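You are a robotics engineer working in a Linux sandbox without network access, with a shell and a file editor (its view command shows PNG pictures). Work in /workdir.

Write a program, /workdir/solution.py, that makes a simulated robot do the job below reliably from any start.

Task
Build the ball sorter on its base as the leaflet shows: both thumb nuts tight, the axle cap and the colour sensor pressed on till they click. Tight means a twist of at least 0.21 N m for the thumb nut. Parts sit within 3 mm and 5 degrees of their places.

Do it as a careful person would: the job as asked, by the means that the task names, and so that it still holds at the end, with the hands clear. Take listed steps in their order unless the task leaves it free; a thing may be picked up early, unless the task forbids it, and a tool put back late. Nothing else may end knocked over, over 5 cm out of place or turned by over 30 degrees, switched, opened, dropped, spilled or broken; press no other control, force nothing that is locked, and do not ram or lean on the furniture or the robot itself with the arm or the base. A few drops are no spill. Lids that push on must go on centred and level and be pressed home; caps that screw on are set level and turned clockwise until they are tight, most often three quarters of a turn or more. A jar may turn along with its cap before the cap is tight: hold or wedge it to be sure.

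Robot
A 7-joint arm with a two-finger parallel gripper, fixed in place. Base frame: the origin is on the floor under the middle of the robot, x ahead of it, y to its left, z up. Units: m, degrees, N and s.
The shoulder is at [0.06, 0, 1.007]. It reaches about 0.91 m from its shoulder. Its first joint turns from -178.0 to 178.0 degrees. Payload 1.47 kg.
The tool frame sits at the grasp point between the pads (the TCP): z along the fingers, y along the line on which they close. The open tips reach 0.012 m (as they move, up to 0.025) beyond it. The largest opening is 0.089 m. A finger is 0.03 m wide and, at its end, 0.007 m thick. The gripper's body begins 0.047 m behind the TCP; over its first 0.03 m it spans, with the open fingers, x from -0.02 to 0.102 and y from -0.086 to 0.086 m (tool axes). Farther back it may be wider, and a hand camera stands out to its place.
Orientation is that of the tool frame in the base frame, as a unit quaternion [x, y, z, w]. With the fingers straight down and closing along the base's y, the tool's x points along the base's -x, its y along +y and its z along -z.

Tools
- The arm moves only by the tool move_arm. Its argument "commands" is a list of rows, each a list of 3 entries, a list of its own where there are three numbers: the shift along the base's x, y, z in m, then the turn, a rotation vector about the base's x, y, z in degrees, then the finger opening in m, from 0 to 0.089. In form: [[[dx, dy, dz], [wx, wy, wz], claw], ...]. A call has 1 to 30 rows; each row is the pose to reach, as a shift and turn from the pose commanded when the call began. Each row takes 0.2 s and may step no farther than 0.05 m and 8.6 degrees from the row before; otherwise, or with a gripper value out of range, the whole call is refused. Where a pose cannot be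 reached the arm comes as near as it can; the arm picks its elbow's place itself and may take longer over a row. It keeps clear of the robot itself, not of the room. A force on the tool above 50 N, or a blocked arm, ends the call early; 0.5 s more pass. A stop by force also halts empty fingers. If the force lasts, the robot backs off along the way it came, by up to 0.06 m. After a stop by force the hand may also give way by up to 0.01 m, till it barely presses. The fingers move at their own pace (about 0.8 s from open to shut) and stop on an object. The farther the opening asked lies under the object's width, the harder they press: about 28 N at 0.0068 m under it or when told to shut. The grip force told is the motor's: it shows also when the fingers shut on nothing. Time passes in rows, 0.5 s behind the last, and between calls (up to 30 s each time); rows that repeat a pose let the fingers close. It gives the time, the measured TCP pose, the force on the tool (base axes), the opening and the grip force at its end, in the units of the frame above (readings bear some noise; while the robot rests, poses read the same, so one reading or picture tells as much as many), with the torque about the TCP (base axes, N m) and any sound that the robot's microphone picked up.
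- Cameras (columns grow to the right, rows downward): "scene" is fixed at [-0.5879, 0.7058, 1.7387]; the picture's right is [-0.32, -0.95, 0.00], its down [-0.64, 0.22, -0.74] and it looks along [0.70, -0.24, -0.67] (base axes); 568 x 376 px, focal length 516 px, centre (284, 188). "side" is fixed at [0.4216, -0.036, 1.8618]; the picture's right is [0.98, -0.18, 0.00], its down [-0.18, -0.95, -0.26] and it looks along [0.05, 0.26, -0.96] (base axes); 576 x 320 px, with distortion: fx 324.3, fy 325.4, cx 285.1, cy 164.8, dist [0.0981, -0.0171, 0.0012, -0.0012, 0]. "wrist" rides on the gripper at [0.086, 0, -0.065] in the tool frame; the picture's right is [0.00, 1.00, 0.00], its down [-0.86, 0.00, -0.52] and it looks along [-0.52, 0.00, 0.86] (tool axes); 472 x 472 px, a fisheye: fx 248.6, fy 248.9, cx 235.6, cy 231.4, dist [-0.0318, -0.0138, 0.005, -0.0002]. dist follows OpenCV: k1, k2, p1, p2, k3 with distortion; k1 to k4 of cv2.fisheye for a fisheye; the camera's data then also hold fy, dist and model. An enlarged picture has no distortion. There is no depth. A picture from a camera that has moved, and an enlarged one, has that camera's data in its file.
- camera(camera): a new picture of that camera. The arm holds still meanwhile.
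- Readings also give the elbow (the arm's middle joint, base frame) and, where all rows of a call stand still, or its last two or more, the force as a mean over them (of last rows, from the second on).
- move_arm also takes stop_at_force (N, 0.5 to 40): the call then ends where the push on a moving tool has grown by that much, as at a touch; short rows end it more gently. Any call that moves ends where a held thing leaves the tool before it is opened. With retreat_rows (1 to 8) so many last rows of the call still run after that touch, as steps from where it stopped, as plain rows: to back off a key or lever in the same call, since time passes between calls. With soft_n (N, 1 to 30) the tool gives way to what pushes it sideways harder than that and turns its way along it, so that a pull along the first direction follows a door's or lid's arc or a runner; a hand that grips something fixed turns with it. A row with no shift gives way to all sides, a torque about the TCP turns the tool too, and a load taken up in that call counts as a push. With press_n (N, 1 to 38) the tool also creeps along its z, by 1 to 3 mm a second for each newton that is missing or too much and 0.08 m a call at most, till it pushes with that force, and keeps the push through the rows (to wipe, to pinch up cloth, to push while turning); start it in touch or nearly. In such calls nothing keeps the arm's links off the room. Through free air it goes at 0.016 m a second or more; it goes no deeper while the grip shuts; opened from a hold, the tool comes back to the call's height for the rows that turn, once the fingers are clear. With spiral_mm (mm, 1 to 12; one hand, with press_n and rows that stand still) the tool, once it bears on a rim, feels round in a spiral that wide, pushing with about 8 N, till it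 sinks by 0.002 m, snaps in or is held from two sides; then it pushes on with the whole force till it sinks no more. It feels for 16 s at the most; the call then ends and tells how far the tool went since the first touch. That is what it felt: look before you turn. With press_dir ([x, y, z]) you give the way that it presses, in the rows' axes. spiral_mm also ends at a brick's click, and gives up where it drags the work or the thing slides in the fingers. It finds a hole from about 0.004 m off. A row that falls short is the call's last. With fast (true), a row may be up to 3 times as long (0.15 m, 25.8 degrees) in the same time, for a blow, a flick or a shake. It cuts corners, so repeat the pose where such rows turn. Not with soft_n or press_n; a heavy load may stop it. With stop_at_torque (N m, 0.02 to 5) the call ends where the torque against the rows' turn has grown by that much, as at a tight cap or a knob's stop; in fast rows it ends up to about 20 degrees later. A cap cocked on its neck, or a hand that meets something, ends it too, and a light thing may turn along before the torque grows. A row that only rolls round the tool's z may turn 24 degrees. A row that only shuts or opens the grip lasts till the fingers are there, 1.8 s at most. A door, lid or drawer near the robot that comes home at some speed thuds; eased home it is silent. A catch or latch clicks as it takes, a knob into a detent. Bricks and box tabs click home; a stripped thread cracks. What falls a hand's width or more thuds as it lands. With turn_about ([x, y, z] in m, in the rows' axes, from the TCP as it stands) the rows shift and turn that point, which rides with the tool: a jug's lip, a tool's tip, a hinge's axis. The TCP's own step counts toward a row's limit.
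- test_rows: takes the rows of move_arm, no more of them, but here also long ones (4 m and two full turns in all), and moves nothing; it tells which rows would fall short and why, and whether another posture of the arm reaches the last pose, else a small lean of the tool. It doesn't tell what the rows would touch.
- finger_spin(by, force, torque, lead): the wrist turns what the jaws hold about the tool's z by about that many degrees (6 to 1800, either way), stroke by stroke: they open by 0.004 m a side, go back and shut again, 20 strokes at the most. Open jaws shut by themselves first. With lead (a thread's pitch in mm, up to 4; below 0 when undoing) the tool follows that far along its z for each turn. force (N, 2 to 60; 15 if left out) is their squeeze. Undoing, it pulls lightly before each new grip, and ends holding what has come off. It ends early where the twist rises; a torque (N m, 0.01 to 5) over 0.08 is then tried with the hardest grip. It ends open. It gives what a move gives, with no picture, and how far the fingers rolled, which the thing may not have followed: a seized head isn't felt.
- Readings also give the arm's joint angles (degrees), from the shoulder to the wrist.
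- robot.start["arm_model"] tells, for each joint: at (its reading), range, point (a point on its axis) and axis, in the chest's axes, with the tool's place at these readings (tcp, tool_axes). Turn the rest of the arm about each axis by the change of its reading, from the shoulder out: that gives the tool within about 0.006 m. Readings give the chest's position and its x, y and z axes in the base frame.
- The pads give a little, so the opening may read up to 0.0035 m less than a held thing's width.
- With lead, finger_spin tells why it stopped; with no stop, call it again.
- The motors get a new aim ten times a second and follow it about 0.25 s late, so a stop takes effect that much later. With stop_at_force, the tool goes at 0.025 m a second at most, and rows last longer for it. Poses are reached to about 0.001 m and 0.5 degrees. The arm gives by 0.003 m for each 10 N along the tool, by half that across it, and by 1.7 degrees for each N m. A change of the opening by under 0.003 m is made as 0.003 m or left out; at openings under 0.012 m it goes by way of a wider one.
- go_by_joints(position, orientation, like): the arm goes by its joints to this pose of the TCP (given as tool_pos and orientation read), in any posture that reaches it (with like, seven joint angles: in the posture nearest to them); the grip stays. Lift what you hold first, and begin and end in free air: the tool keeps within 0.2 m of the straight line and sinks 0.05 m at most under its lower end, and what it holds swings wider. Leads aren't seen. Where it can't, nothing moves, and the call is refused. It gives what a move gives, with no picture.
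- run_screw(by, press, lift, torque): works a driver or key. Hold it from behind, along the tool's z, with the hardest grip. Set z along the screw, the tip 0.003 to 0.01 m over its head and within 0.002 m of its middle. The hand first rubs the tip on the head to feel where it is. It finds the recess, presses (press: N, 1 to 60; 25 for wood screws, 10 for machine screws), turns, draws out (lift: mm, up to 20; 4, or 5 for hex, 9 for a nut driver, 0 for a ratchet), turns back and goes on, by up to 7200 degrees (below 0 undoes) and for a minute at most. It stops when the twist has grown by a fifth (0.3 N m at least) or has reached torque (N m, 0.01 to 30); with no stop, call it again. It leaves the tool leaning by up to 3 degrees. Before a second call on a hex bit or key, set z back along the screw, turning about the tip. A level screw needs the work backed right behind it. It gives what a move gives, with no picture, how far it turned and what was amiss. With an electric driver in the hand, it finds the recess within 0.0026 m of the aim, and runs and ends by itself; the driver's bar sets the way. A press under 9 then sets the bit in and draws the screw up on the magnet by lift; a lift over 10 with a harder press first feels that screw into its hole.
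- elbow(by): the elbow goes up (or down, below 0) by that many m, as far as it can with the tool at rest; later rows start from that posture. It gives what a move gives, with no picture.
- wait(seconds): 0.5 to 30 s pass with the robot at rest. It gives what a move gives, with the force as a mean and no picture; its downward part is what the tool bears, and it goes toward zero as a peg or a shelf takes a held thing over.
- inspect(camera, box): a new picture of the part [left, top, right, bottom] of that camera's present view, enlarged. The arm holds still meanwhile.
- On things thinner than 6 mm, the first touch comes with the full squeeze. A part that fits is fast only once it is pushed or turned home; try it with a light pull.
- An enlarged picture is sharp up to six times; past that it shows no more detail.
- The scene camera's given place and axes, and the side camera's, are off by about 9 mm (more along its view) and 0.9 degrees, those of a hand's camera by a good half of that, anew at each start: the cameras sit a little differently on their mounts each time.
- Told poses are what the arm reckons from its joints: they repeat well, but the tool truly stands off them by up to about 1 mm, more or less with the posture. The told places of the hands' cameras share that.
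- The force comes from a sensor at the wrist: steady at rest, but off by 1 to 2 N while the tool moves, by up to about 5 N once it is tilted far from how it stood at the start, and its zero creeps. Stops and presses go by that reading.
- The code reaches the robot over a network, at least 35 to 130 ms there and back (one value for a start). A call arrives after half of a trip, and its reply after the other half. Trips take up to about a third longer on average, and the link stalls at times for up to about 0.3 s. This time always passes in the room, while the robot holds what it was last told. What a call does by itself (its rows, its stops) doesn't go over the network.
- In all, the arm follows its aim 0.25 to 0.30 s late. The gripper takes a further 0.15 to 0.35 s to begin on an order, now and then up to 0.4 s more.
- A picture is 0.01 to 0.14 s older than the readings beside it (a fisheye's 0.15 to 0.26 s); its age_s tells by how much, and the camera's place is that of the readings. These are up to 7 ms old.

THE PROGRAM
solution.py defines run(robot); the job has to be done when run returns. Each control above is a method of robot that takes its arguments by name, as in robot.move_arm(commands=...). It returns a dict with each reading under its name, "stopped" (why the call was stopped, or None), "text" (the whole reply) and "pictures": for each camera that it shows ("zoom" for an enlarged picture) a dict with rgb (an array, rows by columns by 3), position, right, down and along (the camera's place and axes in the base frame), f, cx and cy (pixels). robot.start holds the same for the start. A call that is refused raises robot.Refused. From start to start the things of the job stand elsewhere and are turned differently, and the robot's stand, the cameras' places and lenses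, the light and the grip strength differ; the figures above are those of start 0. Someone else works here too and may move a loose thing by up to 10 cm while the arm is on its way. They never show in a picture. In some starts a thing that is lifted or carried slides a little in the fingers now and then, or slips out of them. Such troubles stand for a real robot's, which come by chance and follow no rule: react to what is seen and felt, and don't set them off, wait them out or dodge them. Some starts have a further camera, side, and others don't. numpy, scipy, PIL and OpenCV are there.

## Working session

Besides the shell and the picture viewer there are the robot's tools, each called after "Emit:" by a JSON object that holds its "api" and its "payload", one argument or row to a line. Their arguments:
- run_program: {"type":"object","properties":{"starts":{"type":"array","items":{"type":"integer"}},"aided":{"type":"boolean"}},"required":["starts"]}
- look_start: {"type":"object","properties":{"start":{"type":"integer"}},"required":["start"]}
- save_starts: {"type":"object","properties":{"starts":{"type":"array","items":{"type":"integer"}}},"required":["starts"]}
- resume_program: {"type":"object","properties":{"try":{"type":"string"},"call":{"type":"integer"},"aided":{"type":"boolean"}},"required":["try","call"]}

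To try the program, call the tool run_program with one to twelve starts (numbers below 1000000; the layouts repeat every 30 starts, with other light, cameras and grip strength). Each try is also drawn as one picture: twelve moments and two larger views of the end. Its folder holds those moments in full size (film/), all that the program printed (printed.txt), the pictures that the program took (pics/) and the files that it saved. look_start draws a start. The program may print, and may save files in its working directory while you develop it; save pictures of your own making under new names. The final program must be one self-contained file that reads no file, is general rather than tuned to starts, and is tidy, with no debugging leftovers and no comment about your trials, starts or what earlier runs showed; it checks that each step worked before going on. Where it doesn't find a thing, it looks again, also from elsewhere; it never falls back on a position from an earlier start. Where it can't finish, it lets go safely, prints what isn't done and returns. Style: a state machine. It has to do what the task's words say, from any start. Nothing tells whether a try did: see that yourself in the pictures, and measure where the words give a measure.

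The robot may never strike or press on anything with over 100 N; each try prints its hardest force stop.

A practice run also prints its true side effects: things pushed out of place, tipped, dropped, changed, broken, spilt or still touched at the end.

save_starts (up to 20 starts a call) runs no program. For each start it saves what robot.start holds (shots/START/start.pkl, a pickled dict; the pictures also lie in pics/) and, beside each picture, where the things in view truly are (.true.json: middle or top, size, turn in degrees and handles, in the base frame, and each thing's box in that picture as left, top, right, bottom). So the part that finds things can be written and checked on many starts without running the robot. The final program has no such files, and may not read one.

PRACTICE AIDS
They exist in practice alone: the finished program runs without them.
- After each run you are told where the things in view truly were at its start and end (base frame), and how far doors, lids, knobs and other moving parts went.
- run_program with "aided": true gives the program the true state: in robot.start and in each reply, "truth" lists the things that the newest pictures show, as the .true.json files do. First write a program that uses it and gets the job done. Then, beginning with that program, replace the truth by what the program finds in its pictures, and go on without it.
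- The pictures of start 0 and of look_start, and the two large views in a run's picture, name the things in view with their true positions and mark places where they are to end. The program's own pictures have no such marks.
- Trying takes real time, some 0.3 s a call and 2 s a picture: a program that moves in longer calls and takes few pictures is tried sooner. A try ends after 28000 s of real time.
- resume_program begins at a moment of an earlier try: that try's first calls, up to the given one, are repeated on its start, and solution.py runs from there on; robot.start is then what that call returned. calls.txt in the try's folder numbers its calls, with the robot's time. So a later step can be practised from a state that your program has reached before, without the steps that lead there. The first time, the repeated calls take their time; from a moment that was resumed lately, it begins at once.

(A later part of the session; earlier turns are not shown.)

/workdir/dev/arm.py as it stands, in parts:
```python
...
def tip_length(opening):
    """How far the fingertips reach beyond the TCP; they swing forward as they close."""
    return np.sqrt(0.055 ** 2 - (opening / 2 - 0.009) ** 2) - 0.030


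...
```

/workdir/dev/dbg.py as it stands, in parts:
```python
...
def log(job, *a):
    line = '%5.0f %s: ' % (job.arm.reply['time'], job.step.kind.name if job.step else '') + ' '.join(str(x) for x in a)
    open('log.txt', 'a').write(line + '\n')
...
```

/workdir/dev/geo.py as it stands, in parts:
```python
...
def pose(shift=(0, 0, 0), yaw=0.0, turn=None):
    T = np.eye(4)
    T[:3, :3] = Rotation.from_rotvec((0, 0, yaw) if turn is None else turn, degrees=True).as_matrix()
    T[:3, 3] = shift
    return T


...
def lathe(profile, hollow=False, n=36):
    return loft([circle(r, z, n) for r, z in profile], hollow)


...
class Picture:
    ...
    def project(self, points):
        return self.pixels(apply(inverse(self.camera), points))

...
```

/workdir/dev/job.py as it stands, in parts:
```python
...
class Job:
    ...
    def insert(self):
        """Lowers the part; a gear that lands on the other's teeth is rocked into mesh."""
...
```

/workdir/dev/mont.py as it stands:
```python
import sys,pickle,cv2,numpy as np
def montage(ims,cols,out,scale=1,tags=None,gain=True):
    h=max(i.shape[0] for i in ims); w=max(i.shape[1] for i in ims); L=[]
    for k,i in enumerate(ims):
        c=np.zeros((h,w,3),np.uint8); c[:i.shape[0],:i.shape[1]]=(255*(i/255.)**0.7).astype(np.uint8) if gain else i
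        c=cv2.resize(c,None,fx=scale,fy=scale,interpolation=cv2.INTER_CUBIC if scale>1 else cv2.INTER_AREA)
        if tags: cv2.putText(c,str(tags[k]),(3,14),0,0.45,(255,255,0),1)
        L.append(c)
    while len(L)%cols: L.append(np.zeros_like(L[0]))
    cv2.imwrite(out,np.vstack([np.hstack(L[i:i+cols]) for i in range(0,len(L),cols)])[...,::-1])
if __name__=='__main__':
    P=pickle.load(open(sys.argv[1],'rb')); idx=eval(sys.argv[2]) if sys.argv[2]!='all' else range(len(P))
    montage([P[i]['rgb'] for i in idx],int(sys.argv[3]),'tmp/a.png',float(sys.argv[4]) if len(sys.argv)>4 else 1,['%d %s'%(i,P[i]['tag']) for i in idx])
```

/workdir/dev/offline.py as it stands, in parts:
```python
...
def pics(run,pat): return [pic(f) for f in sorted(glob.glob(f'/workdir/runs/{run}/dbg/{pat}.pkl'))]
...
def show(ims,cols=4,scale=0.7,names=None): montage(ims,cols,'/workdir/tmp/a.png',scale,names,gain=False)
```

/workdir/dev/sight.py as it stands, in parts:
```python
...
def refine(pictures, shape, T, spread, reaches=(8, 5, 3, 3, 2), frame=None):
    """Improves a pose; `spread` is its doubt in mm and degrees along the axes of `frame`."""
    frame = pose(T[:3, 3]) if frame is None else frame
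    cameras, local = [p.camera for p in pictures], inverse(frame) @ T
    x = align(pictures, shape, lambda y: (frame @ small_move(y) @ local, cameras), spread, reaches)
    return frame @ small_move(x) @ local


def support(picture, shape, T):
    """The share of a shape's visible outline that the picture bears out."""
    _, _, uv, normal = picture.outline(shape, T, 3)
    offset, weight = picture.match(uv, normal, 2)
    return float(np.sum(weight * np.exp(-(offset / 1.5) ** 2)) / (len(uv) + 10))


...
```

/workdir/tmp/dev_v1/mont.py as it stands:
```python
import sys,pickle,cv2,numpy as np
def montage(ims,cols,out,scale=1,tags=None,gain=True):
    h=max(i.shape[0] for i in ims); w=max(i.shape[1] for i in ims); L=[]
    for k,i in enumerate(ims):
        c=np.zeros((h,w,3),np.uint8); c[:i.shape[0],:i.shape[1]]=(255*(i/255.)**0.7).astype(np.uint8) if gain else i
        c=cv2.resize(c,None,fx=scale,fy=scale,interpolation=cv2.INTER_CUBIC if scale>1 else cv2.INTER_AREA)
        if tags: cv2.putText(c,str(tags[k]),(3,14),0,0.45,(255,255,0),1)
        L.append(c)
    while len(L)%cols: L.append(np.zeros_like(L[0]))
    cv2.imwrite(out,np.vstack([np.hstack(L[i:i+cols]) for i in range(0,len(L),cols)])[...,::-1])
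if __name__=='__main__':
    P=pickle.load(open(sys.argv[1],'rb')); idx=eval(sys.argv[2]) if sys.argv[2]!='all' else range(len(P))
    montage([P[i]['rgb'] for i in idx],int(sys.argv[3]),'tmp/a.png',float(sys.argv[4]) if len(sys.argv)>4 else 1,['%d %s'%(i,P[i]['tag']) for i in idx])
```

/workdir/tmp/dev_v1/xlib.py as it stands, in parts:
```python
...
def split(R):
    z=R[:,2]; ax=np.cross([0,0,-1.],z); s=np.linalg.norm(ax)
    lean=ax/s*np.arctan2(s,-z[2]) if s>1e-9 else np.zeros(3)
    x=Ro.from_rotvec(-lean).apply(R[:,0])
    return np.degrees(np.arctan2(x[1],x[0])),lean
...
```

View /workdir/tmp/a.png

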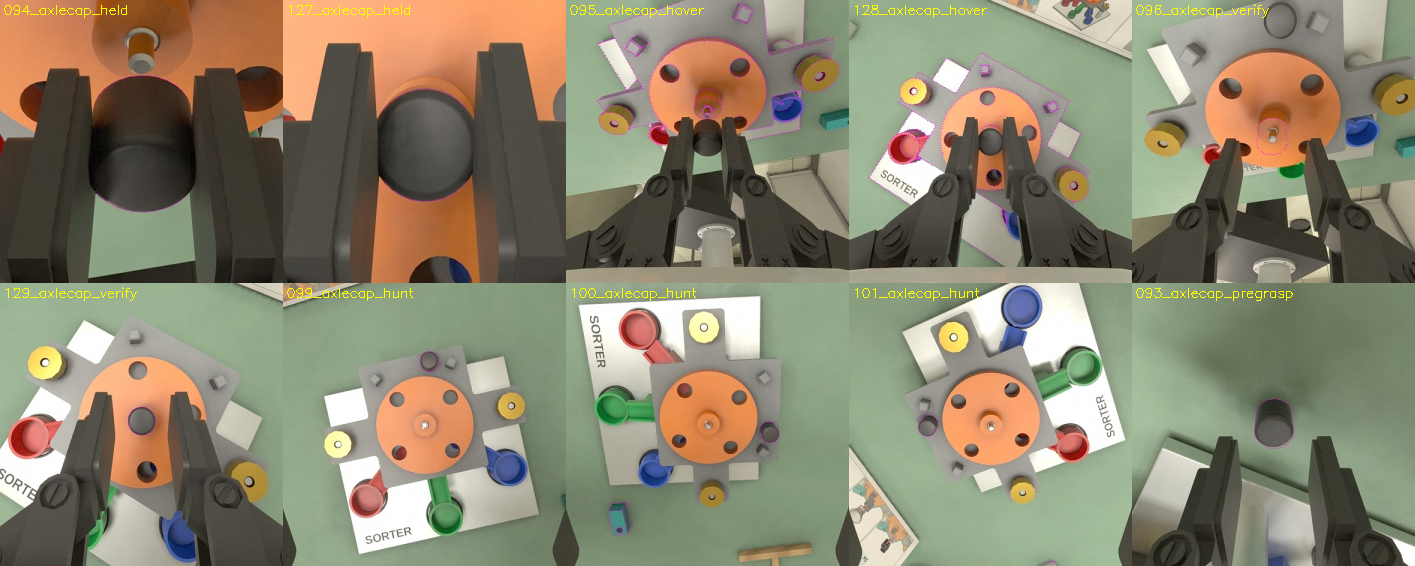

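```bash
cd /workdir && for d in runs/03[023]*; do echo -n "${d:5:3}${d:14} "; grep "axle cap" $d/log.txt | grep "held\|insert\|press\|probe" | sed -E 's/^ *[0-9]+ axle cap: //; s/entry 9.5//; s/F \[.*//; s/TRUE.*//; s/\|[^)]*\)/)/' | tr '\n' ' ' | cut -c1-210; echo; done
```

```text
03011 DROPPED at [0.217 0.024 0.08 ] stopped in row 4: the held thing left the tool; the commanded pose is now the measured one DROPPED at [-0.269 -0.052  0.022] stopped in row 21: the held thing left the tool; the c

03013 held (-1.2 0.1 1.0 ) sup 0.50 0.89  insert  (-0.1 -0.3 -6.6 )  probe -1 0 (-0.9 -0.4 0.6 ) 

03017 
03019 held (-1.7 0.7 0.8 ) sup 0.69 0.87  insert  (-0.7 -0.2 1.8 )  

03022 held (-2.7 0.8 2.0 ) sup 0.45 0.84  insert  (1.0 0.5 -6.7 )  probe -1 0 (-1.2 0.0 1.4 ) press 15 (0.0 -0.3 -0.3 ) 

03024 held (-0.8 -0.5 1.1 ) sup 0.46 0.89  insert  (-0.4 -0.4 1.5 )  

03025 held (-1.5 0.4 0.5 ) sup 0.72 0.90  insert  (-0.4 -0.6 0.5 )  

0303 held (-2.9 0.4 4.0 ) sup 0.56 0.76  held (-0.1 -0.0 -0.0 ) sup 0.73 0.76  insert  (3.7 -0.7 -3.2 )  probe -1 0 (-3.9 -0.9 2.0 ) 

03212 held (-0.4 0.6 0.0 ) sup 0.64 0.71  insert  (-0.4 -0.4 -0.1 )  

03214 held (-1.1 0.9 0.6 ) sup 0.66 0.89  insert  (-0.0 -0.4 1.3 )  

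03216 held (-1.0 0.8 0.0 ) sup 0.73 0.60  insert  (-0.4 0.4 -0.1 )  

03220 held (-1.0 -0.6 1.6 ) sup 0.45 0.86  insert  (0.2 -0.5 -0.1 )  press 15 (0.2 0.2 -0.2 ) 

03221 held (-1.2 -0.5 1.2 ) sup 0.45 0.89  insert  (-0.5 -0.0 0.8 )  

03225 held (-1.4 0.3 0.7 ) sup 0.58 0.90  insert  (-0.6 -0.6 -0.6 )  press 15 (1.0 0.2 0.1 ) 

0324 held (-1.3 0.4 1.2 ) sup 0.45 0.89  insert  (-0.1 -0.2 -0.5 )  press 15 (0.2 0.3 -0.3 ) 

0325 held (-0.0 -0.7 0.5 ) sup 0.57 0.79  held (-0.2 0.2 0.4 ) sup 0.77 0.88  insert  (-0.1 0.1 -0.9 )  press 15 (0.8 -0.3 -0.0 ) 

0326 held (-2.2 0.7 0.5 ) sup 0.70 0.86  insert  (0.4 -0.5 -6.6 )  probe -1 0 (-0.4 -0.6 0.6 ) 

0328 held (-1.0 0.1 1.5 ) sup 0.38 0.87  insert  (0.1 0.7 0.3 )  press 15 (1.1 -0.1 -0.3 ) 

0330 held (-0.6 -0.5 0.1 ) sup 0.74 0.81  insert  (0.2 -0.2 0.2 )  press 15 (-0.1 0.0 0.5 ) 

0331 held (-1.4 -0.4 1.3 ) sup 0.46 0.89  insert  (0.4 0.4 -0.3 )  press 15 (0.8 0.3 -0.0 ) 

03310 held (-0.5 0.4 0.6 ) sup 0.60 0.83  insert  (0.3 -0.2 -0.6 )  press 15 (0.6 0.5 -0.3 ) 

03315 held (-1.3 0.6 0.1 ) sup 0.89 0.90  insert  (-0.3 -0.3 -0.8 )  press 15 (1.0 0.1 0.1 ) 

03318 held (1.5 0.7 -0.5 ) sup 0.48 0.77  held (-3.7 0.2 2.3 ) sup 0.74 0.83  held (-0.0 0.0 -0.0 ) sup 0.87 0.88  insert  (-0.4 -0.3 0.4 )  press 15 (0.4 0.6 -0.2 ) 

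0332 held (-1.8 0.2 1.1 ) sup 0.49 0.78  insert  (3.1 -0.2 -2.7 )  press 15 (1.3 0.1 8.0 ) press 25 (1.4 0.1 8.0 ) press 36 (2.3 0.2 8.1 ) held (-1.2 0.1 2.2 ) sup 0.53 0.88  insert  (-0.4 -0.2 1.6 )  

03323 held (-1.1 -0.5 1.1 ) sup 0.48 0.86  insert  (-0.1 -0.4 1.3 )  press 15 (0.6 0.2 0.9 ) 

03326 held (-0.6 -0.8 1.2 ) sup 0.48 0.83  insert  (0.0 -0.1 -0.4 )  

03327 held (-0.6 -0.7 0.8 ) sup 0.64 0.88  insert  (-0.5 0.3 1.3 )  

03328 held (-1.4 1.1 1.4 ) sup 0.49 0.86  insert  (-0.4 -0.2 -0.3 )  press 15 (0.8 0.0 -0.1 ) 

0337 held (-1.6 0.8 1.2 ) sup 0.56 0.84  held (0.1 -0.0 0.0 ) sup 0.86 0.84  insert  (1.1 -0.8 -5.5 )  probe -1 0 (-0.5 -0.4 -0.3 ) press 15 (0.3 0.3 -0.0 ) 

0339 held (-0.9 -0.2 1.1 ) sup 0.44 0.87  insert  (0.3 -0.1 -5.7 )  probe -1 0 (-1.0 -0.5 1.2 ) 
```

```bash
cd /workdir && cat tmp/q1.py; python3 tmp/q1.py 03; grep -h "probe\|insert" runs/033_start{0,7,15,18,28}/log.txt | grep -B1 probe | grep "chute\|cup" | sed -E 's/F \[.*base/ base/' | cut -c1-120
```

```text
import sys; sys.path.insert(0,'/workdir/dev')
from offline import *
import collections,re
kinds={s.kind.name.replace(' ',''):s.kind for s in STEPS}
def truth(D,kind,T):
    th=D['pic'].get('truth')
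    if not th: return None
    if isinstance(th,dict): th=th.get('things') or sum((v if isinstance(v,list) else v.get('things',[]) for v in th.values()),[])
    th=[t for t in th if t['name'].split()[-1]==kind.name.split()[-1] and ('gear' not in kind.name or t['name']==kind.name)]
    if not th: return None
    m=apply(T,kind.middle); t=min(th,key=lambda t:np.linalg.norm(t['centre']-m))
    return (t['centre']-m)*1000,t
R=collections.defaultdict(list)
for run in sorted(glob.glob('/workdir/runs/%s_*'%sys.argv[1])):
    fs=sorted(glob.glob(run+'/dbg/*.pkl')); ver=[]; held=[]
    for f in fs:
        m=re.match(r'\d+_(\w+)_(held|verify|pregrasp)',f.split('/')[-1])
        if not m: continue
        D=pickle.load(open(f,'rb')); k=kinds[m[1]]; t=truth(D,k,D['poses'][0])
        if t is None or t[1]['tilt']%180>1: continue
        if m[2]=='verify': ver.append(t[0]); 
        if m[2]=='held': held.append((k.name.split()[-1] if 'chute' in k.name or 'cup' in k.name else k.name,t[0],D['pic']['tool']))
    off=np.mean(ver,0); print(run[-8:],'verify mean',off.round(2),'sd',np.std(ver,0).round(2))
    E=[]
    for n,d,tool in held:
        e=(d-off); e=np.r_[e@tool[:3,0],e@tool[:3,1],e[2]]; R[n].append(e); E.append(e)
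    print('   held-verify in tool x,y, z up',np.mean(E,0).round(2),np.std(E,0).round(2))
for n,v in R.items(): print(n,len(v),np.mean(v,0).round(2),np.std(v,0).round(2))
  281 red chute: insert entry 15.0 (-0.1 -0.6 -12.4 | 0.4 0.0 -0.0)  base (0.2 -0.1 0.5 | 0.0 0.0 0.0) 0.71
  285 red chute: probe -1 0 (-0.9 -0.1 -13.2 | -0.1 -0.1 -0.0)
  290 red chute: probe 1 0 (0.7 -0.9 0.1 | 0.4 -0.1 -0.0)
  373 blue chute: insert entry 15.0 (0.2 -0.6 -11.9 | 0.2 -0.1 -0.1)  base (0.2 0.1 0.5 | 0.0 0.0 0.0) 0.61
  376 blue chute: probe -1 0 (-0.7 0.1 -12.3 | 0.5 -0.1 -0.2)
  380 blue chute: probe 1 0 (0.8 -0.4 -12.8 | -0.3 -0.1 0.3)
  384 blue chute: probe 0 1 (0.0 -0.4 -12.4 | 0.0 0.2 -0.2)
  387 blue chute: probe 0 -1 (0.6 0.4 -13.1 | 0.2 -0.1 0.3)
  390 blue chute: probe -2 0 (-1.1 -0.1 -12.7 | 0.1 0.3 -0.4)
  394 blue chute: probe 2 0 (1.1 -0.2 -12.6 | -0.1 -0.6 0.1)
  436 red cup: insert entry 41.1 (-0.1 0.1 -2.3 | 0.2 -0.0 0.1)  base (-0.1 0.4 0.4 | 0.0 0.0 0.0) 0.71
  440 red cup: probe -1 0 (-0.5 -0.3 0.1 | -0.2 0.2 -0.0)
  565 blue cup: insert entry 41.9 (-0.2 -0.2 -2.5 | -0.1 -0.1 -0.1)  base (0.0 0.1 0.6 | 0.0 0.0 -0.1) 0.69
  570 blue cup: probe -1 0 (-0.7 0.0 0.2 | 0.0 -0.0 -0.1)
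  385 blue chute: insert entry 15.0 (-1.9 1.0 -11.4 | -0.1 0.0 0.2)  base (-0.4 0.5 0.1 | 0.0 0.0 -0.2) 0.69
  388 blue chute: probe -1 0 (-0.7 -0.6 -12.5 | -0.3 -0.4 -0.4)
  392 blue chute: probe 1 0 (1.3 -1.0 -14.6 | 0.3 0.4 0.2)
  396 blue chute: probe 0 1 (-0.8 0.1 -12.7 | 0.1 -0.3 0.1)
  401 blue chute: probe 0 -1 (-1.4 0.7 0.2 | -0.0 -0.1 -0.3)
  396 blue chute: insert entry 15.0 (-0.9 0.0 -13.0 | -0.2 -0.2 -0.3)  base (-0.2 0.1 0.6 | 0.0 0.0 -0.0) 0.73
  400 blue chute: probe -1 0 (-0.9 -0.1 -12.9 | 0.1 -0.2 0.2)
  403 blue chute: probe 1 0 (1.2 -1.5 -15.4 | -0.2 0.3 -0.4)
  407 blue chute: probe 0 1 (-1.0 0.4 -12.8 | 0.2 -0.5 -0.0)
  413 blue chute: probe 0 -1 (-1.3 0.5 -0.3 | -0.1 -0.4 -0.0)
  521 blue cup: insert entry 41.9 (-1.3 0.3 -2.0 | -0.2 0.1 -0.1)  base (0.4 0.3 0.5 | 0.0 0.0 0.1) 0.76
  525 blue cup: probe -1 0 (-0.8 -0.2 -2.7 | 0.2 -0.2 0.1)
  529 blue cup: probe 1 0 (-0.7 -0.1 -2.3 | 0.1 -0.1 -0.2)
  533 blue cup: probe 0 1 (0.8 -0.9 -3.4 | -0.4 0.1 0.3)
  537 blue cup: probe 0 -1 (-0.0 0.5 -1.9 | 0.3 0.0 -0.1)
  541 blue cup: probe -2 0 (-1.6 -0.3 -1.5 | -0.2 0.2 -0.2)
  545 blue cup: probe 2 0 (1.3 0.3 -2.4 | 0.0 -0.3 0.2)
  558 blue cup: insert entry 41.9 (-1.3 0.5 -2.8 | 0.1 0.2 -0.1)  base (0.3 -0.1 0.1 | 0.0 0.0 -0.0) 0.75
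  562 blue cup: probe -1 0 (-1.4 -0.6 -3.1 | -0.1 -0.1 -0.1)
  565 blue cup: probe 1 0 (0.9 -0.6 -5.1 | 0.3 0.1 0.4)
  569 blue cup: probe 0 1 (-1.5 -0.5 -2.9 | -0.3 -0.0 0.1)
  573 blue cup: probe 0 -1 (-1.2 0.9 0.0 | 0.2 -0.2 -0.2)
  463 blue cup: insert entry 41.9 (-1.1 0.0 -2.1 | -0.1 -0.2 -0.1)  base (-0.8 0.4 -0.1 | 0.0 0.0 0.0) 0.71
  467 blue cup: probe -1 0 (-1.2 -0.2 -2.8 | 0.2 0.1 0.0)
  470 blue cup: probe 1 0 (1.2 -1.0 -4.4 | 0.3 0.1 0.0)
  475 blue cup: probe 0 1 (-0.7 -0.2 -2.8 | 0.1 0.0 -0.1)
  478 blue cup: probe 0 -1 (-0.8 0.8 -0.1 | -0.2 -0.4 -0.1)
  363 blue chute: insert entry 15.0 (-1.6 -0.4 -13.1 | -0.2 -0.1 -0.1)  base (-0.9 -0.5 -0.2 | 0.0 0.0 -0.1) 0.69
  366 blue chute: probe -1 0 (-0.9 -0.5 -13.4 | 0.2 -0.6 -0.1)
  370 blue chute: probe 1 0 (1.7 -0.7 -15.1 | -0.1 0.6 0.1)
  374 blue chute: probe 0 1 (-0.9 -0.3 -13.2 | 0.3 -0.7 0.1)
  377 blue chute: probe 0 -1 (0.9 0.4 -14.9 | -0.4 0.5 0.1)
  383 blue chute: probe -2 0 (-2.2 0.1 0.2 | 0.3 -0.2 0.1)
```

```bash
cd /workdir && python3 tmp/q1.py '03[023]' | tail -16; for s in 7 15 28; do grep "chute" runs/033_start$s/log.txt | grep "held\|verify\|grasp" | sed -E 's/sup [0-9. ]*//' | cut -c7-110; done
```

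```text
   held-verify in tool x,y, z up [ 0.02 -0.39  0.01] [0.38 0.45 0.23]
3_start7 verify mean [-0.04  1.13 -0.52] sd [0.42 0.38 0.52]
   held-verify in tool x,y, z up [ 0.44 -0.27  0.35] [0.47 0.27 0.58]
3_start9 verify mean [ 0.48 -0.44 -0.02] sd [0.46 0.4  0.38]
   held-verify in tool x,y, z up [ 0.34 -0.28  0.06] [0.39 0.42 0.31]
motor 31 [0.51 0.08 0.47] [0.45 0.34 0.58]
large gear 32 [-0.07  0.01 -0.29] [0.44 0.36 0.44]
small gear 30 [0.08 0.01 0.06] [0.44 0.33 0.38]
chute 95 [ 0.33 -0.08  0.04] [0.43 0.39 0.38]
cup 91 [0.22 0.   0.07] [0.42 0.35 0.38]
pillar 61 [-0.02  0.01 -0.1 ] [0.37 0.3  0.34]
deck plate 53 [ 0.23 -0.19 -0.31] [0.44 0.47 0.42]
pocket disc 29 [-0.02 -0.05 -0.09] [0.35 0.36 0.3 ]
sensor bracket 28 [-0.1  -0.16 -0.2 ] [0.29 0.3  0.36]
feed tube 27 [ 0.17  0.   -0.07] [0.45 0.42 0.43]
hopper 28 [-0.11 -0.1  -0.29] [0.4  0.34 0.29]
red chute: grasp red chute fit w 24 cost 2.3 lean 0 roll 61
red chute: held (-1.2 0.8 -0.1 | -0.0 -0.1 0.0) TRUE d [0.5, 1.6, 0.3] tilt 0
red chute: verify (-0.5 -0.0 0.0 | 0.0 0.0 -0.1) TRUE d [0.6, 1.0, -0.2] tilt 0
green chute: grasp green chute fit w 24 cost 3.3 lean 8 roll 97
green chute: held (-0.8 0.7 -0.7 | -0.0 -0.2 -0.2) TRUE d [-0.1, 1.2, -0.7] tilt 0
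green chute: verify (0.2 0.2 0.0 | 0.0 0.0 -0.7) TRUE d [0.4, 1.2, -0.4] tilt 0
blue chute: grasp blue chute fit w 24 cost 2.6 lean 0 roll 11
blue chute: held (-0.2 0.8 -0.2 | -0.0 -0.2 -0.1) TRUE d [0.9, -0.8, 0.7] tilt 0
blue chute: verify (-0.3 -0.4 0.0 | 0.0 0.0 0.4) TRUE d [0.1, 0.4, -0.6] tilt 0
red chute: grasp red chute fit w 24 cost 3.0 lean 0 roll -33
red chute: held (-0.9 0.6 -0.2 | 0.0 -0.4 -0.0) TRUE d [-1.2, 1.8, -0.1] tilt 0
red chute: verify (0.0 0.3 0.0 | 0.0 0.0 0.1) TRUE d [-0.2, 1.5, -0.6] tilt 0
green chute: grasp green chute fit w 24 cost 2.4 lean 8 roll 76
green chute: held (-0.3 0.6 -0.9 | 0.0 0.0 -0.1) TRUE d [0.2, 1.9, -0.9] tilt 0
green chute: verify (-0.5 0.4 0.0 | 0.0 0.0 0.0) TRUE d [-0.5, 1.6, -0.5] tilt 0
blue chute: grasp blue chute fit w 24 cost 2.6 lean 0 roll 40
blue chute: held (-0.1 0.6 -0.8 | 0.0 -0.3 -0.0) TRUE d [-0.4, 1.0, -0.6] tilt 0
blue chute: verify (-0.0 -0.3 0.0 | 0.0 0.0 0.2) TRUE d [-0.3, 1.3, -0.9] tilt 0
red chute: grasp red chute fit w 24 cost 2.1 lean 0 roll -2
red chute: held (0.2 1.2 -0.0 | 0.1 -0.0 0.4) TRUE d [0.8, 1.3, 0.0] tilt 0
red chute: verify (-0.6 0.3 0.0 | 0.0 0.0 -0.2) TRUE d [1.0, 1.3, -0.1] tilt 0
green chute: grasp green chute fit w 24 cost 4.6 lean 16 roll -137
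green chute: held (-2.1 1.1 -0.0 | -0.1 -0.1 0.1) TRUE d [-0.6, 1.5, -0.2] tilt 0
green chute: verify (-0.6 -0.1 0.0 | 0.0 0.0 -0.2) TRUE d [-0.2, 1.1, -0.4] tilt 0
blue chute: grasp blue chute fit w 24 cost 2.7 lean 0 roll -56
blue chute: held (-0.9 1.2 -0.1 | 0.0 -0.3 -0.0) TRUE d [1.3, 0.8, -0.1] tilt 0
blue chute: verify (-0.2 0.2 0.0 | 0.0 0.0 -0.2) TRUE d [1.3, 0.7, 0.1] tilt 0
```

```bash
cd /workdir && cat > tmp/f5.py <<'E'
import sys; sys.path.insert(0,'/workdir/dev')
from offline import *
ims=[];names=[]
for run in ('033_start7','033_start15','033_start28'):
    for pat in ('*bluechute_held','*bluechute_hover'):
        f=sorted(glob.glob(f'/workdir/runs/{run}/dbg/{pat}.jpg'))[0]; ims.append(cv2.imread(f)[...,::-1]); names.append(run[4:]+pat)
show(ims[0::2]+ims[1::2],3,1.05,names[0::2]+names[1::2])
E
python3 tmp/f5.py
```

```text
(no output)
```

View /workdir/tmp/a.png

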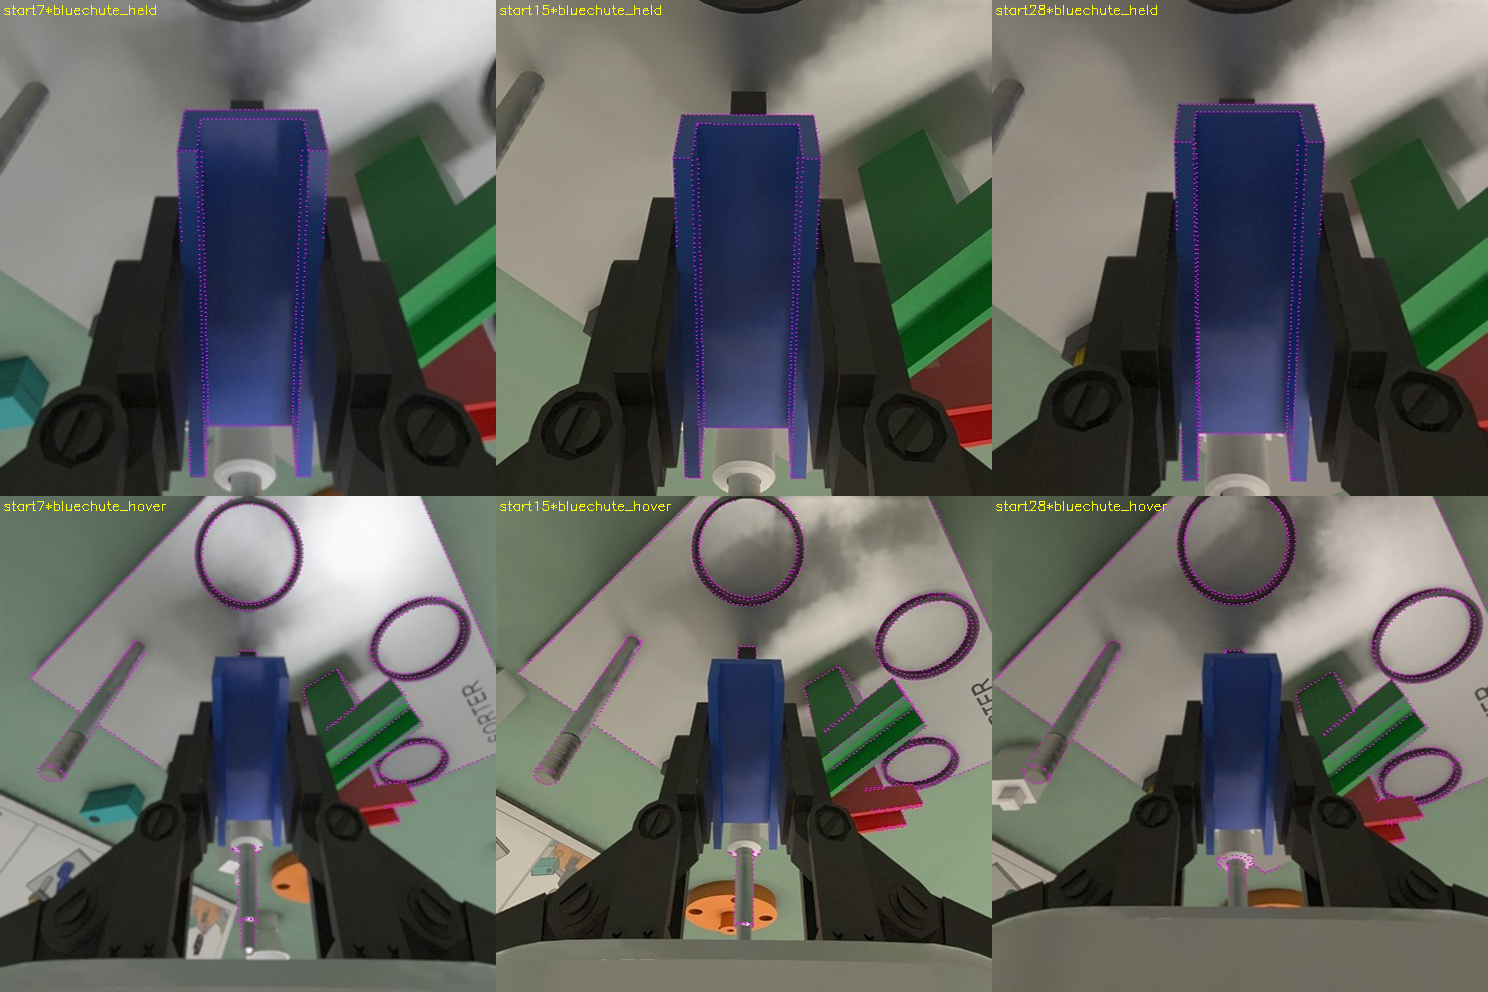

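```bash
cd /workdir && cat > tmp/c1.py <<'E'
import sys; sys.path.insert(0,'/workdir/dev')
from offline import *
H=[];G=[]
for run in sorted(glob.glob('/workdir/runs/03[023]*')):
    r=run.split('/')[-1]
    if 'axle cap: DROP' in open(run+'/log.txt').read(): continue
    h=pics(r,'*axlecap_held')
    if h: H.append(h[0]); G+=pics(r,'*axlecap_pregrasp')[:1]+pics(r,'*axlecap_locate')[1:2]
print(len(H),len(G))
def model(r,h,b,foot=0):
    prof=([(r-foot,0),(r,foot)] if foot else [(r,0)])+[(r,h-b),(r-0.36*b,h-0.36*b),(r-b,h)]
    return lathe(prof)
def test(shape):
    Z=[];S=[];S0=[];SG=[];ZG=[]
    for p in H:
        exp=p.tool@p.info['held']; pads=p.tool@pose((0,0,tip_length(p.info['opening'])-0.008))
        T=refine([p],shape,p.info['poses'][0],(1,0.5,1,0.01,0.01,0),(6,4,3,2),pose(p.info['poses'][0][:3,3]))
        T=pose(T[:3,3])
        T=refine([p],shape,T,(2,2,2,0,0,0),(6,4,3,2))
        Z.append((exp-T)[2,3]*1000); S.append(support(p,shape,T))
    for p in G:
        T0=min(p.info['poses'],key=lambda T:np.linalg.norm(p.project(T[:3,3])-p.size/2))
        T=refine([p],shape,T0,(2,2,0,0,0,0),(4,3,2)); SG.append(support(p,shape,T))
    return 'z %.2f±%.2f sup %.2f table sup %.3f'%(np.median(Z),np.std(Z),np.mean(S),np.mean(SG))
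for r,h,b,f in eval(sys.argv[1]): print(r,h,b,f,test(model(r,h,b,f)),flush=True)
E
OMP_NUM_THREADS=1 python3 tmp/c1.py "[(10,17.2,1.4,0),(10,17,1.4,0),(10,16.6,1.4,0),(9.9,17.2,1.4,0),(9.9,17,1.4,0),(9.8,17,1.4,0),(10,17,2,0),(10,17,1,0),(10,17,1.4,0.5),(10,17,1,0.5),(10,17,1.4,1)]"
```

```text
28 56
10 17.2 1.4 0 z 1.00±0.70 sup 0.82 table sup 0.616
10 17 1.4 0 z 0.46±0.74 sup 0.83 table sup 0.654
10 16.6 1.4 0 z -0.64±0.87 sup 0.83 table sup 0.700
9.9 17.2 1.4 0 z 0.38±0.66 sup 0.82 table sup 0.710
9.9 17 1.4 0 z -0.13±0.65 sup 0.84 table sup 0.728
9.8 17 1.4 0 z -0.66±0.67 sup 0.84 table sup 0.746
10 17 2 0 z -0.65±0.84 sup 0.84 table sup 0.704
10 17 1 0 z 1.23±0.69 sup 0.82 table sup 0.582
10 17 1.4 0.5 z -0.40±0.90 sup 0.82 table sup 0.684
10 17 1 0.5 z 0.32±0.80 sup 0.82 table sup 0.636
10 17 1.4 1 z -1.16±1.03 sup 0.81 table sup 0.675
```

```bash
cd /workdir && OMP_NUM_THREADS=1 python3 tmp/c1.py "[(9.8,17.2,1.4,0),(9.8,17,1.1,0),(9.85,17,1.3,0),(9.8,17.4,1.6,0),(9.7,17.3,1.2,0),(9.9,17.2,1.7,0)]"; for d in runs/03[023]*; do echo -n "${d:5:3}${d:14} "; grep "colour sensor" $d/log.txt | grep "held\|insert\|press\|probe" | sed -E 's/^ *[0-9]+ colour sensor: //; s/entry [0-9.]*//; s/F \[.*//; s/TRUE.*//; s/\|[^)]*\)/)/; s/sup.*//' | tr '\n' ' ' | cut -c1-170; echo; done
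```

```text
28 56
9.8 17.2 1.4 0 z -0.17±0.68 sup 0.81 table sup 0.750
9.8 17 1.1 0 z -0.12±0.67 sup 0.81 table sup 0.750
9.85 17 1.3 0 z -0.23±0.66 sup 0.82 table sup 0.742
9.8 17.4 1.6 0 z -0.01±0.69 sup 0.80 table sup 0.749
9.7 17.3 1.2 0 z -0.01±0.84 sup 0.79 table sup 0.753
9.9 17.2 1.7 0 z -0.14±0.66 sup 0.84 table sup 0.731
03011 held (-0.3 0.1 -0.1 )  held (-0.0 -0.1 0.0 )  insert  (1.2 -0.1 -2.1 )  press 15 (0.2 0.7 -0.8 ) press 25 (0.6 0.7 0.1 ) 

03013 held (-1.1 -0.1 1.3 )  insert  (-1.6 0.4 -0.5 )  press 15 (0.4 0.7 -0.4 ) press 25 (0.2 0.6 0.7 ) 

03017 
03019 held (-0.7 0.7 -0.6 )  insert  (0.5 -0.6 -1.9 )  press 15 (0.1 0.2 -1.1 ) press 25 (0.6 0.1 0.2 ) 

03022 held (-0.4 0.8 0.1 )  insert  (0.0 -0.1 -2.4 )  press 15 (0.6 0.8 -1.8 ) press 25 (1.1 0.6 -0.7 ) 

03024 held (-1.6 -0.5 -0.6 )  insert  (1.0 -1.0 -1.9 )  press 15 (0.8 0.8 -1.1 ) press 25 (1.0 0.3 -0.1 ) 

03025 
0303 held (0.3 0.6 -0.5 )  insert  (0.3 -0.2 -2.2 )  press 15 (0.5 0.6 -1.2 ) press 25 (0.7 0.2 -0.5 ) 

03212 held (-2.5 0.4 -1.4 )  insert  (0.4 0.6 -0.2 )  press 15 (0.4 0.5 -0.3 ) press 25 (0.4 0.6 0.7 ) 

03214 DROPPED at [0.006 0.109 0.121] stopped in row 4: the held thing left the tool; the commanded pose is now the measured one held (-0.1 1.0 0.1 )  insert  (0.1 -0.2 -7.9 )  

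03216 held (-2.4 1.1 1.7 )  insert  (0.5 0.7 -4.9 )  probe -1 0 (0.6 0.0 -6.1 ) probe 1 0 (2.0 0.1 -5.5 ) probe 0 1 (2.2 -2.4 -7.7 ) probe 0 -1 (-0.5 0.8 0.3 ) press 15 (0.8 0.

03220 held (-0.1 -0.7 0.5 )  insert  (1.4 -0.6 -2.0 )  press 15 (0.7 1.1 -1.2 ) press 25 (0.7 1.4 -0.2 ) 

03221 held (-0.1 -0.5 -0.1 )  insert  (1.1 0.2 -2.0 )  press 15 (1.5 1.4 -1.1 ) press 25 (1.2 1.2 0.1 ) 

03225 held (0.8 0.4 0.1 )  insert  (-0.6 0.8 -0.8 )  press 15 (0.7 0.7 -0.5 ) press 25 (1.1 0.4 0.6 ) 

0324 held (-1.2 0.4 -0.5 )  insert  (1.5 0.3 -1.9 )  press 15 (0.8 0.4 -0.8 ) press 25 (0.6 0.2 0.0 ) 

0325 held (-0.8 -0.5 0.0 )  insert  (0.5 -0.4 -1.4 )  press 15 (-0.1 1.0 -0.7 ) press 25 (-0.2 1.0 0.3 ) 

0326 held (-1.1 0.5 0.6 )  insert  (0.8 0.2 -0.5 )  press 15 (0.4 0.4 -0.7 ) press 25 (0.5 0.4 0.3 ) 

0328 held (-0.3 -0.3 0.1 )  insert  (0.4 0.1 -1.1 )  press 15 (0.5 0.5 -0.5 ) press 25 (0.4 0.6 0.3 ) 

0330 held (0.9 -0.4 0.0 )  insert  (0.7 0.1 -1.3 )  press 15 (0.2 0.4 -0.8 ) press 25 (0.3 0.3 0.4 ) 

0331 held (-0.8 -0.2 0.0 )  insert  (0.2 0.6 -6.6 )  probe -1 0 (-0.7 0.5 -1.4 ) press 15 (0.2 0.5 0.2 ) 

03310 held (-0.7 0.4 0.0 )  insert  (-0.3 -0.4 -0.5 )  press 15 (0.3 0.2 -0.3 ) press 25 (0.2 0.4 0.6 ) 

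03315 held (-0.2 0.5 -0.6 )  insert  (0.3 -0.3 -2.1 )  press 15 (0.7 0.4 -0.8 ) press 25 (1.1 -0.1 0.3 ) 

03318 held (0.0 0.8 0.0 )  insert  (0.2 -0.3 -1.6 )  press 15 (-0.4 1.0 -0.9 ) press 25 (-0.2 1.1 -0.2 ) 

0332 held (0.1 0.3 -0.0 )  insert  (-0.3 -0.5 -0.5 )  

03323 held (-20.1 0.5 11.8 )  held (-0.7 -0.4 0.0 )  insert  (0.4 -0.3 -1.3 )  press 15 (0.2 -0.2 -0.6 ) press 25 (0.5 -0.1 0.4 ) 

03326 held (-1.2 -0.9 0.1 )  insert  (0.6 -0.2 -1.2 )  press 15 (0.2 0.4 -0.7 ) press 25 (0.6 0.1 0.1 ) 

03327 held (-0.6 -1.1 0.0 )  insert  (-0.9 0.3 -6.0 )  probe -1 0 (-1.1 0.8 0.1 ) press 15 (0.8 1.4 -0.4 ) press 25 (0.4 1.2 0.3 ) 

03328 held (-0.5 1.0 8.2 )  held (0.1 -0.0 0.0 )  insert  (0.1 -0.6 -1.9 )  press 15 (0.3 0.1 -0.6 ) press 25 (0.6 -0.0 0.3 ) 

0337 held (-0.4 1.4 0.7 )  held (-0.0 0.0 -0.0 )  insert  (-1.2 0.6 -0.6 )  press 15 (0.6 1.0 -0.7 ) press 25 (0.6 1.0 0.3 ) 

0339 held (0.1 -0.3 0.7 )  insert  (-0.4 -0.5 -0.2 )  press 15 (0.5 1.3 -0.5 ) press 25 (0.2 0.9 0.4 ) 
```

```bash
cd /workdir && grep -A12 "colour sensor: held" runs/032_start14/log.txt | cut -c1-200 | head -14; grep -A5 "colour sensor: held" runs/033_start2/log.txt | cut -c1-200; cat runs/03[023]*/log.txt | grep "^ *[0-9]* *!" | sed -E 's/^ *[0-9]+ *//; s/[0-9.]+/N/g' | cut -c1-90 | sort | uniq -c | sort -rn | head -20
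```

```text
 2047 colour sensor: held (-0.1 1.0 0.1 | 0.0 1.0 -0.3) sup 0.76 0.82 
 2052 colour sensor: insert entry 10.0 (0.1 -0.2 -7.9 | -0.1 -0.0 0.0) F [-1.3, 0.2, -0.5] stopped in row 12: t base (0.2 -0.3 -0.5 | 0.0 0.0 0.0) 0.69
 2057 colour sensor: probe -1 0 (-0.7 -0.2 -1.7 | 0.1 0.5 0.0)
 2072 colour sensor: press 15 (0.7 1.2 -1.2 | -0.3 -0.0 -0.0)
 2075    ! heard: snap
 2075 colour sensor: press 25 (0.6 1.1 -0.1 | -0.5 -0.1 -0.0)
 2078 colour sensor: verify (0.1 -0.6 0.0 | 0.0 0.0 0.3) sup 0.71 
 2088 feed tube: at [ 0.471 -0.2    0.763] tilt 0  [('feed tube', 0.52)] TRUE d [-1.4, -0.0, 0.2] tilt 0
 2088 feed tube: grasp feed tube fit w 22 cost 3.6 lean 0 roll -17
 2092 feed tube: pre (-0.7 -0.6 0.0 | 0.0 0.0 -0.1) sup 0.77 J [-23.7, 6.9, -1.6, 133.4, -0.1, 39.6, 17.0]
 2106 feed tube: held (-0.6 1.4 -0.0 | 0.0 -0.1 -0.4) sup 0.69 0.69 TRUE d [-0.6, -0.8, 0.2] tilt 0
 2111 feed tube: insert entry 15.0 (-0.4 1.1 -12.6 | -0.1 -0.3 -0.1) F [-1.7, 0.3, -0.2] stopped in row 10: t base (-0.6 -0.5 -0.1 | 0.0 0.0 -0.1) 0.75
 2114 feed tube: probe -1 0 (-1.6 0.5 -13.3 | -0.0 0.4 -0.1)
 1369 colour sensor: held (0.1 0.3 -0.0 | 0.0 0.6 0.1) sup 0.72 0.73 
 1376    ! heard: snap
 1376 colour sensor: insert entry 10.0 (-0.3 -0.5 -0.5 | 0.1 -0.1 -0.1) F [1.0, 1.3, 0.3] stopped in row 19: t base (0.2 -0.2 -0.7 | 0.0 0.0 0.0) 0.69
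 1379 colour sensor: verify (0.1 0.1 0.0 | 0.0 0.0 0.2) sup 0.82 
 1388 feed tube: at [ 0.729 -0.008  0.763] tilt 0  [('feed tube', 0.57)] TRUE d [-1.0, 2.4, -0.1] tilt 0
 1388 feed tube: grasp feed tube fit w 22 cost 3.0 lean 0 roll -122
     57 ! heard: snap
      4 ! the tool went since the first touch: [-N, -N, -N]
      4 ! out of reach, approached as far as the arm can: row N (row N: the arm is stretched; shor
      4 ! heard: thud
      2 ! the tool went since the first touch: [N, N, -N]
      1 ! the tool went since the first touch: [-N, N, N]
      1 ! the tool went since the first touch: [-N, N, -N]
      1 ! stopped: the arm has no room for the strokes
```

```bash
cd /workdir && grep -B6 -A8 "no room for" runs/03[023]*/log.txt | cut -c1-190 | sed 's/runs.//; s/.log.txt//' | head -24; grep -h "spin" runs/033*/log.txt | sed -E 's/.*\) //' | sed -E 's/[0-9.-]+/N/g' | sort | uniq -c; grep -B3 -A3 "thud" runs/03[023]*/log.txt | grep "DROP\|laid\|thud\|insert" | cut -c1-150
```

```text
033_start28-  626 thumb nut: at [0.651 0.11  0.749] tilt 0  [('thumb nut', 0.68)] 
033_start28-  626 thumb nut: grasp thumb nut fit w 30 cost 1.7 lean 0 roll 4
033_start28-  630 thumb nut: pre (-0.1 -0.0 0.0 | 0.0 0.0 0.0) sup 0.64 J [23.9, 37.1, -16.0, 94.5, 12.3, 50.2, -12.0]
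033_start28-  642 thumb nut: held (-1.3 1.2 1.0 | 0.0 0.5 0.1) sup 0.48 0.63 
033_start28-  648 thumb nut: insert entry 8.0 (-0.1 0.2 0.9 | -0.1 0.1 -0.3) F [-1.2, 0.2, 0.6] stopped in row 17: t base (0.3 0.2 -0.0 | 0.0 0.0 0.0) 0.69
033_start28-  721 thumb nut: spin (0.7 -0.6 -2.2 | -0.5 0.9 -169.7) 1090.0 None
033_start28:  769    ! stopped: the arm has no room for the strokes
033_start28:  769 thumb nut: spin (0.2 -0.9 -1.7 | 0.1 1.0 -139.0) 188.0 the arm has no room for the strokes
033_start28-  834 thumb nut: spin (0.7 -0.9 3.7 | -0.1 0.7 -159.2) 880.0 None
033_start28-  856 thumb nut: spin (0.5 -1.2 -0.2 | 0.4 -0.1 44.7) 11.0 the twist at the wrist rose to the torque asked for
033_start28-  858 thumb nut: verify (0.1 0.0 0.0 | 0.0 0.0 0.0) sup 0.73 
033_start28-  866 thumb nut: at [0.702 0.276 0.749] tilt 0  [('thumb nut', 0.68)] 
033_start28-  866 thumb nut: grasp thumb nut fit w 30 cost 2.1 lean 0 roll -23
033_start28-  870 thumb nut: pre (0.2 -0.4 0.0 | 0.0 0.0 0.0) sup 0.68 J [35.1, 60.9, -24.1, 54.3, 22.5, 68.6, 14.2]
033_start28-  879 thumb nut: held (-0.4 1.1 0.1 | -0.0 0.2 0.3) sup 0.57 0.62 0.64 
033_start28-  888 thumb nut: insert entry 8.0 (-0.3 -0.7 -0.5 | -0.2 -0.2 0.1) F [-1.8, 0.1, 0.7] stopped in row 16: t base (0.2 0.9 0.2 | 0.0 0.0 -0.0) 0.65
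     49 N None
      1 N the arm has no room for the strokes
     24 N the twist at the wrist rose to the torque asked for
runs/030_start17/log.txt-  999 deck plate: laid deck plate tilt 102 lean 60 (0.1 -0.2 0.1 | 0.0 -0.3 -0.2) 
runs/030_start17/log.txt: 1000    ! heard: thud
runs/030_start17/log.txt- 1104 deck plate: laid deck plate tilt 102 lean 60 (-0.5 -0.2 0.6 | -0.1 -0.1 0.1) 
runs/030_start17/log.txt: 1105    ! heard: thud
runs/032_start14/log.txt:  146    ! heard: thud
runs/032_start14/log.txt-  146 motor: DROPPED at [-0.041  0.022  0.11 ] stopped in row 10: the held thing left the tool; the commanded pose is now the
runs/032_start20/log.txt: 1619    ! heard: thud
runs/032_start20/log.txt- 1619 pocket disc: DROPPED at [-0.252  0.226  0.116] stopped in row 4: the held thing left the tool; the commanded pose is no
```

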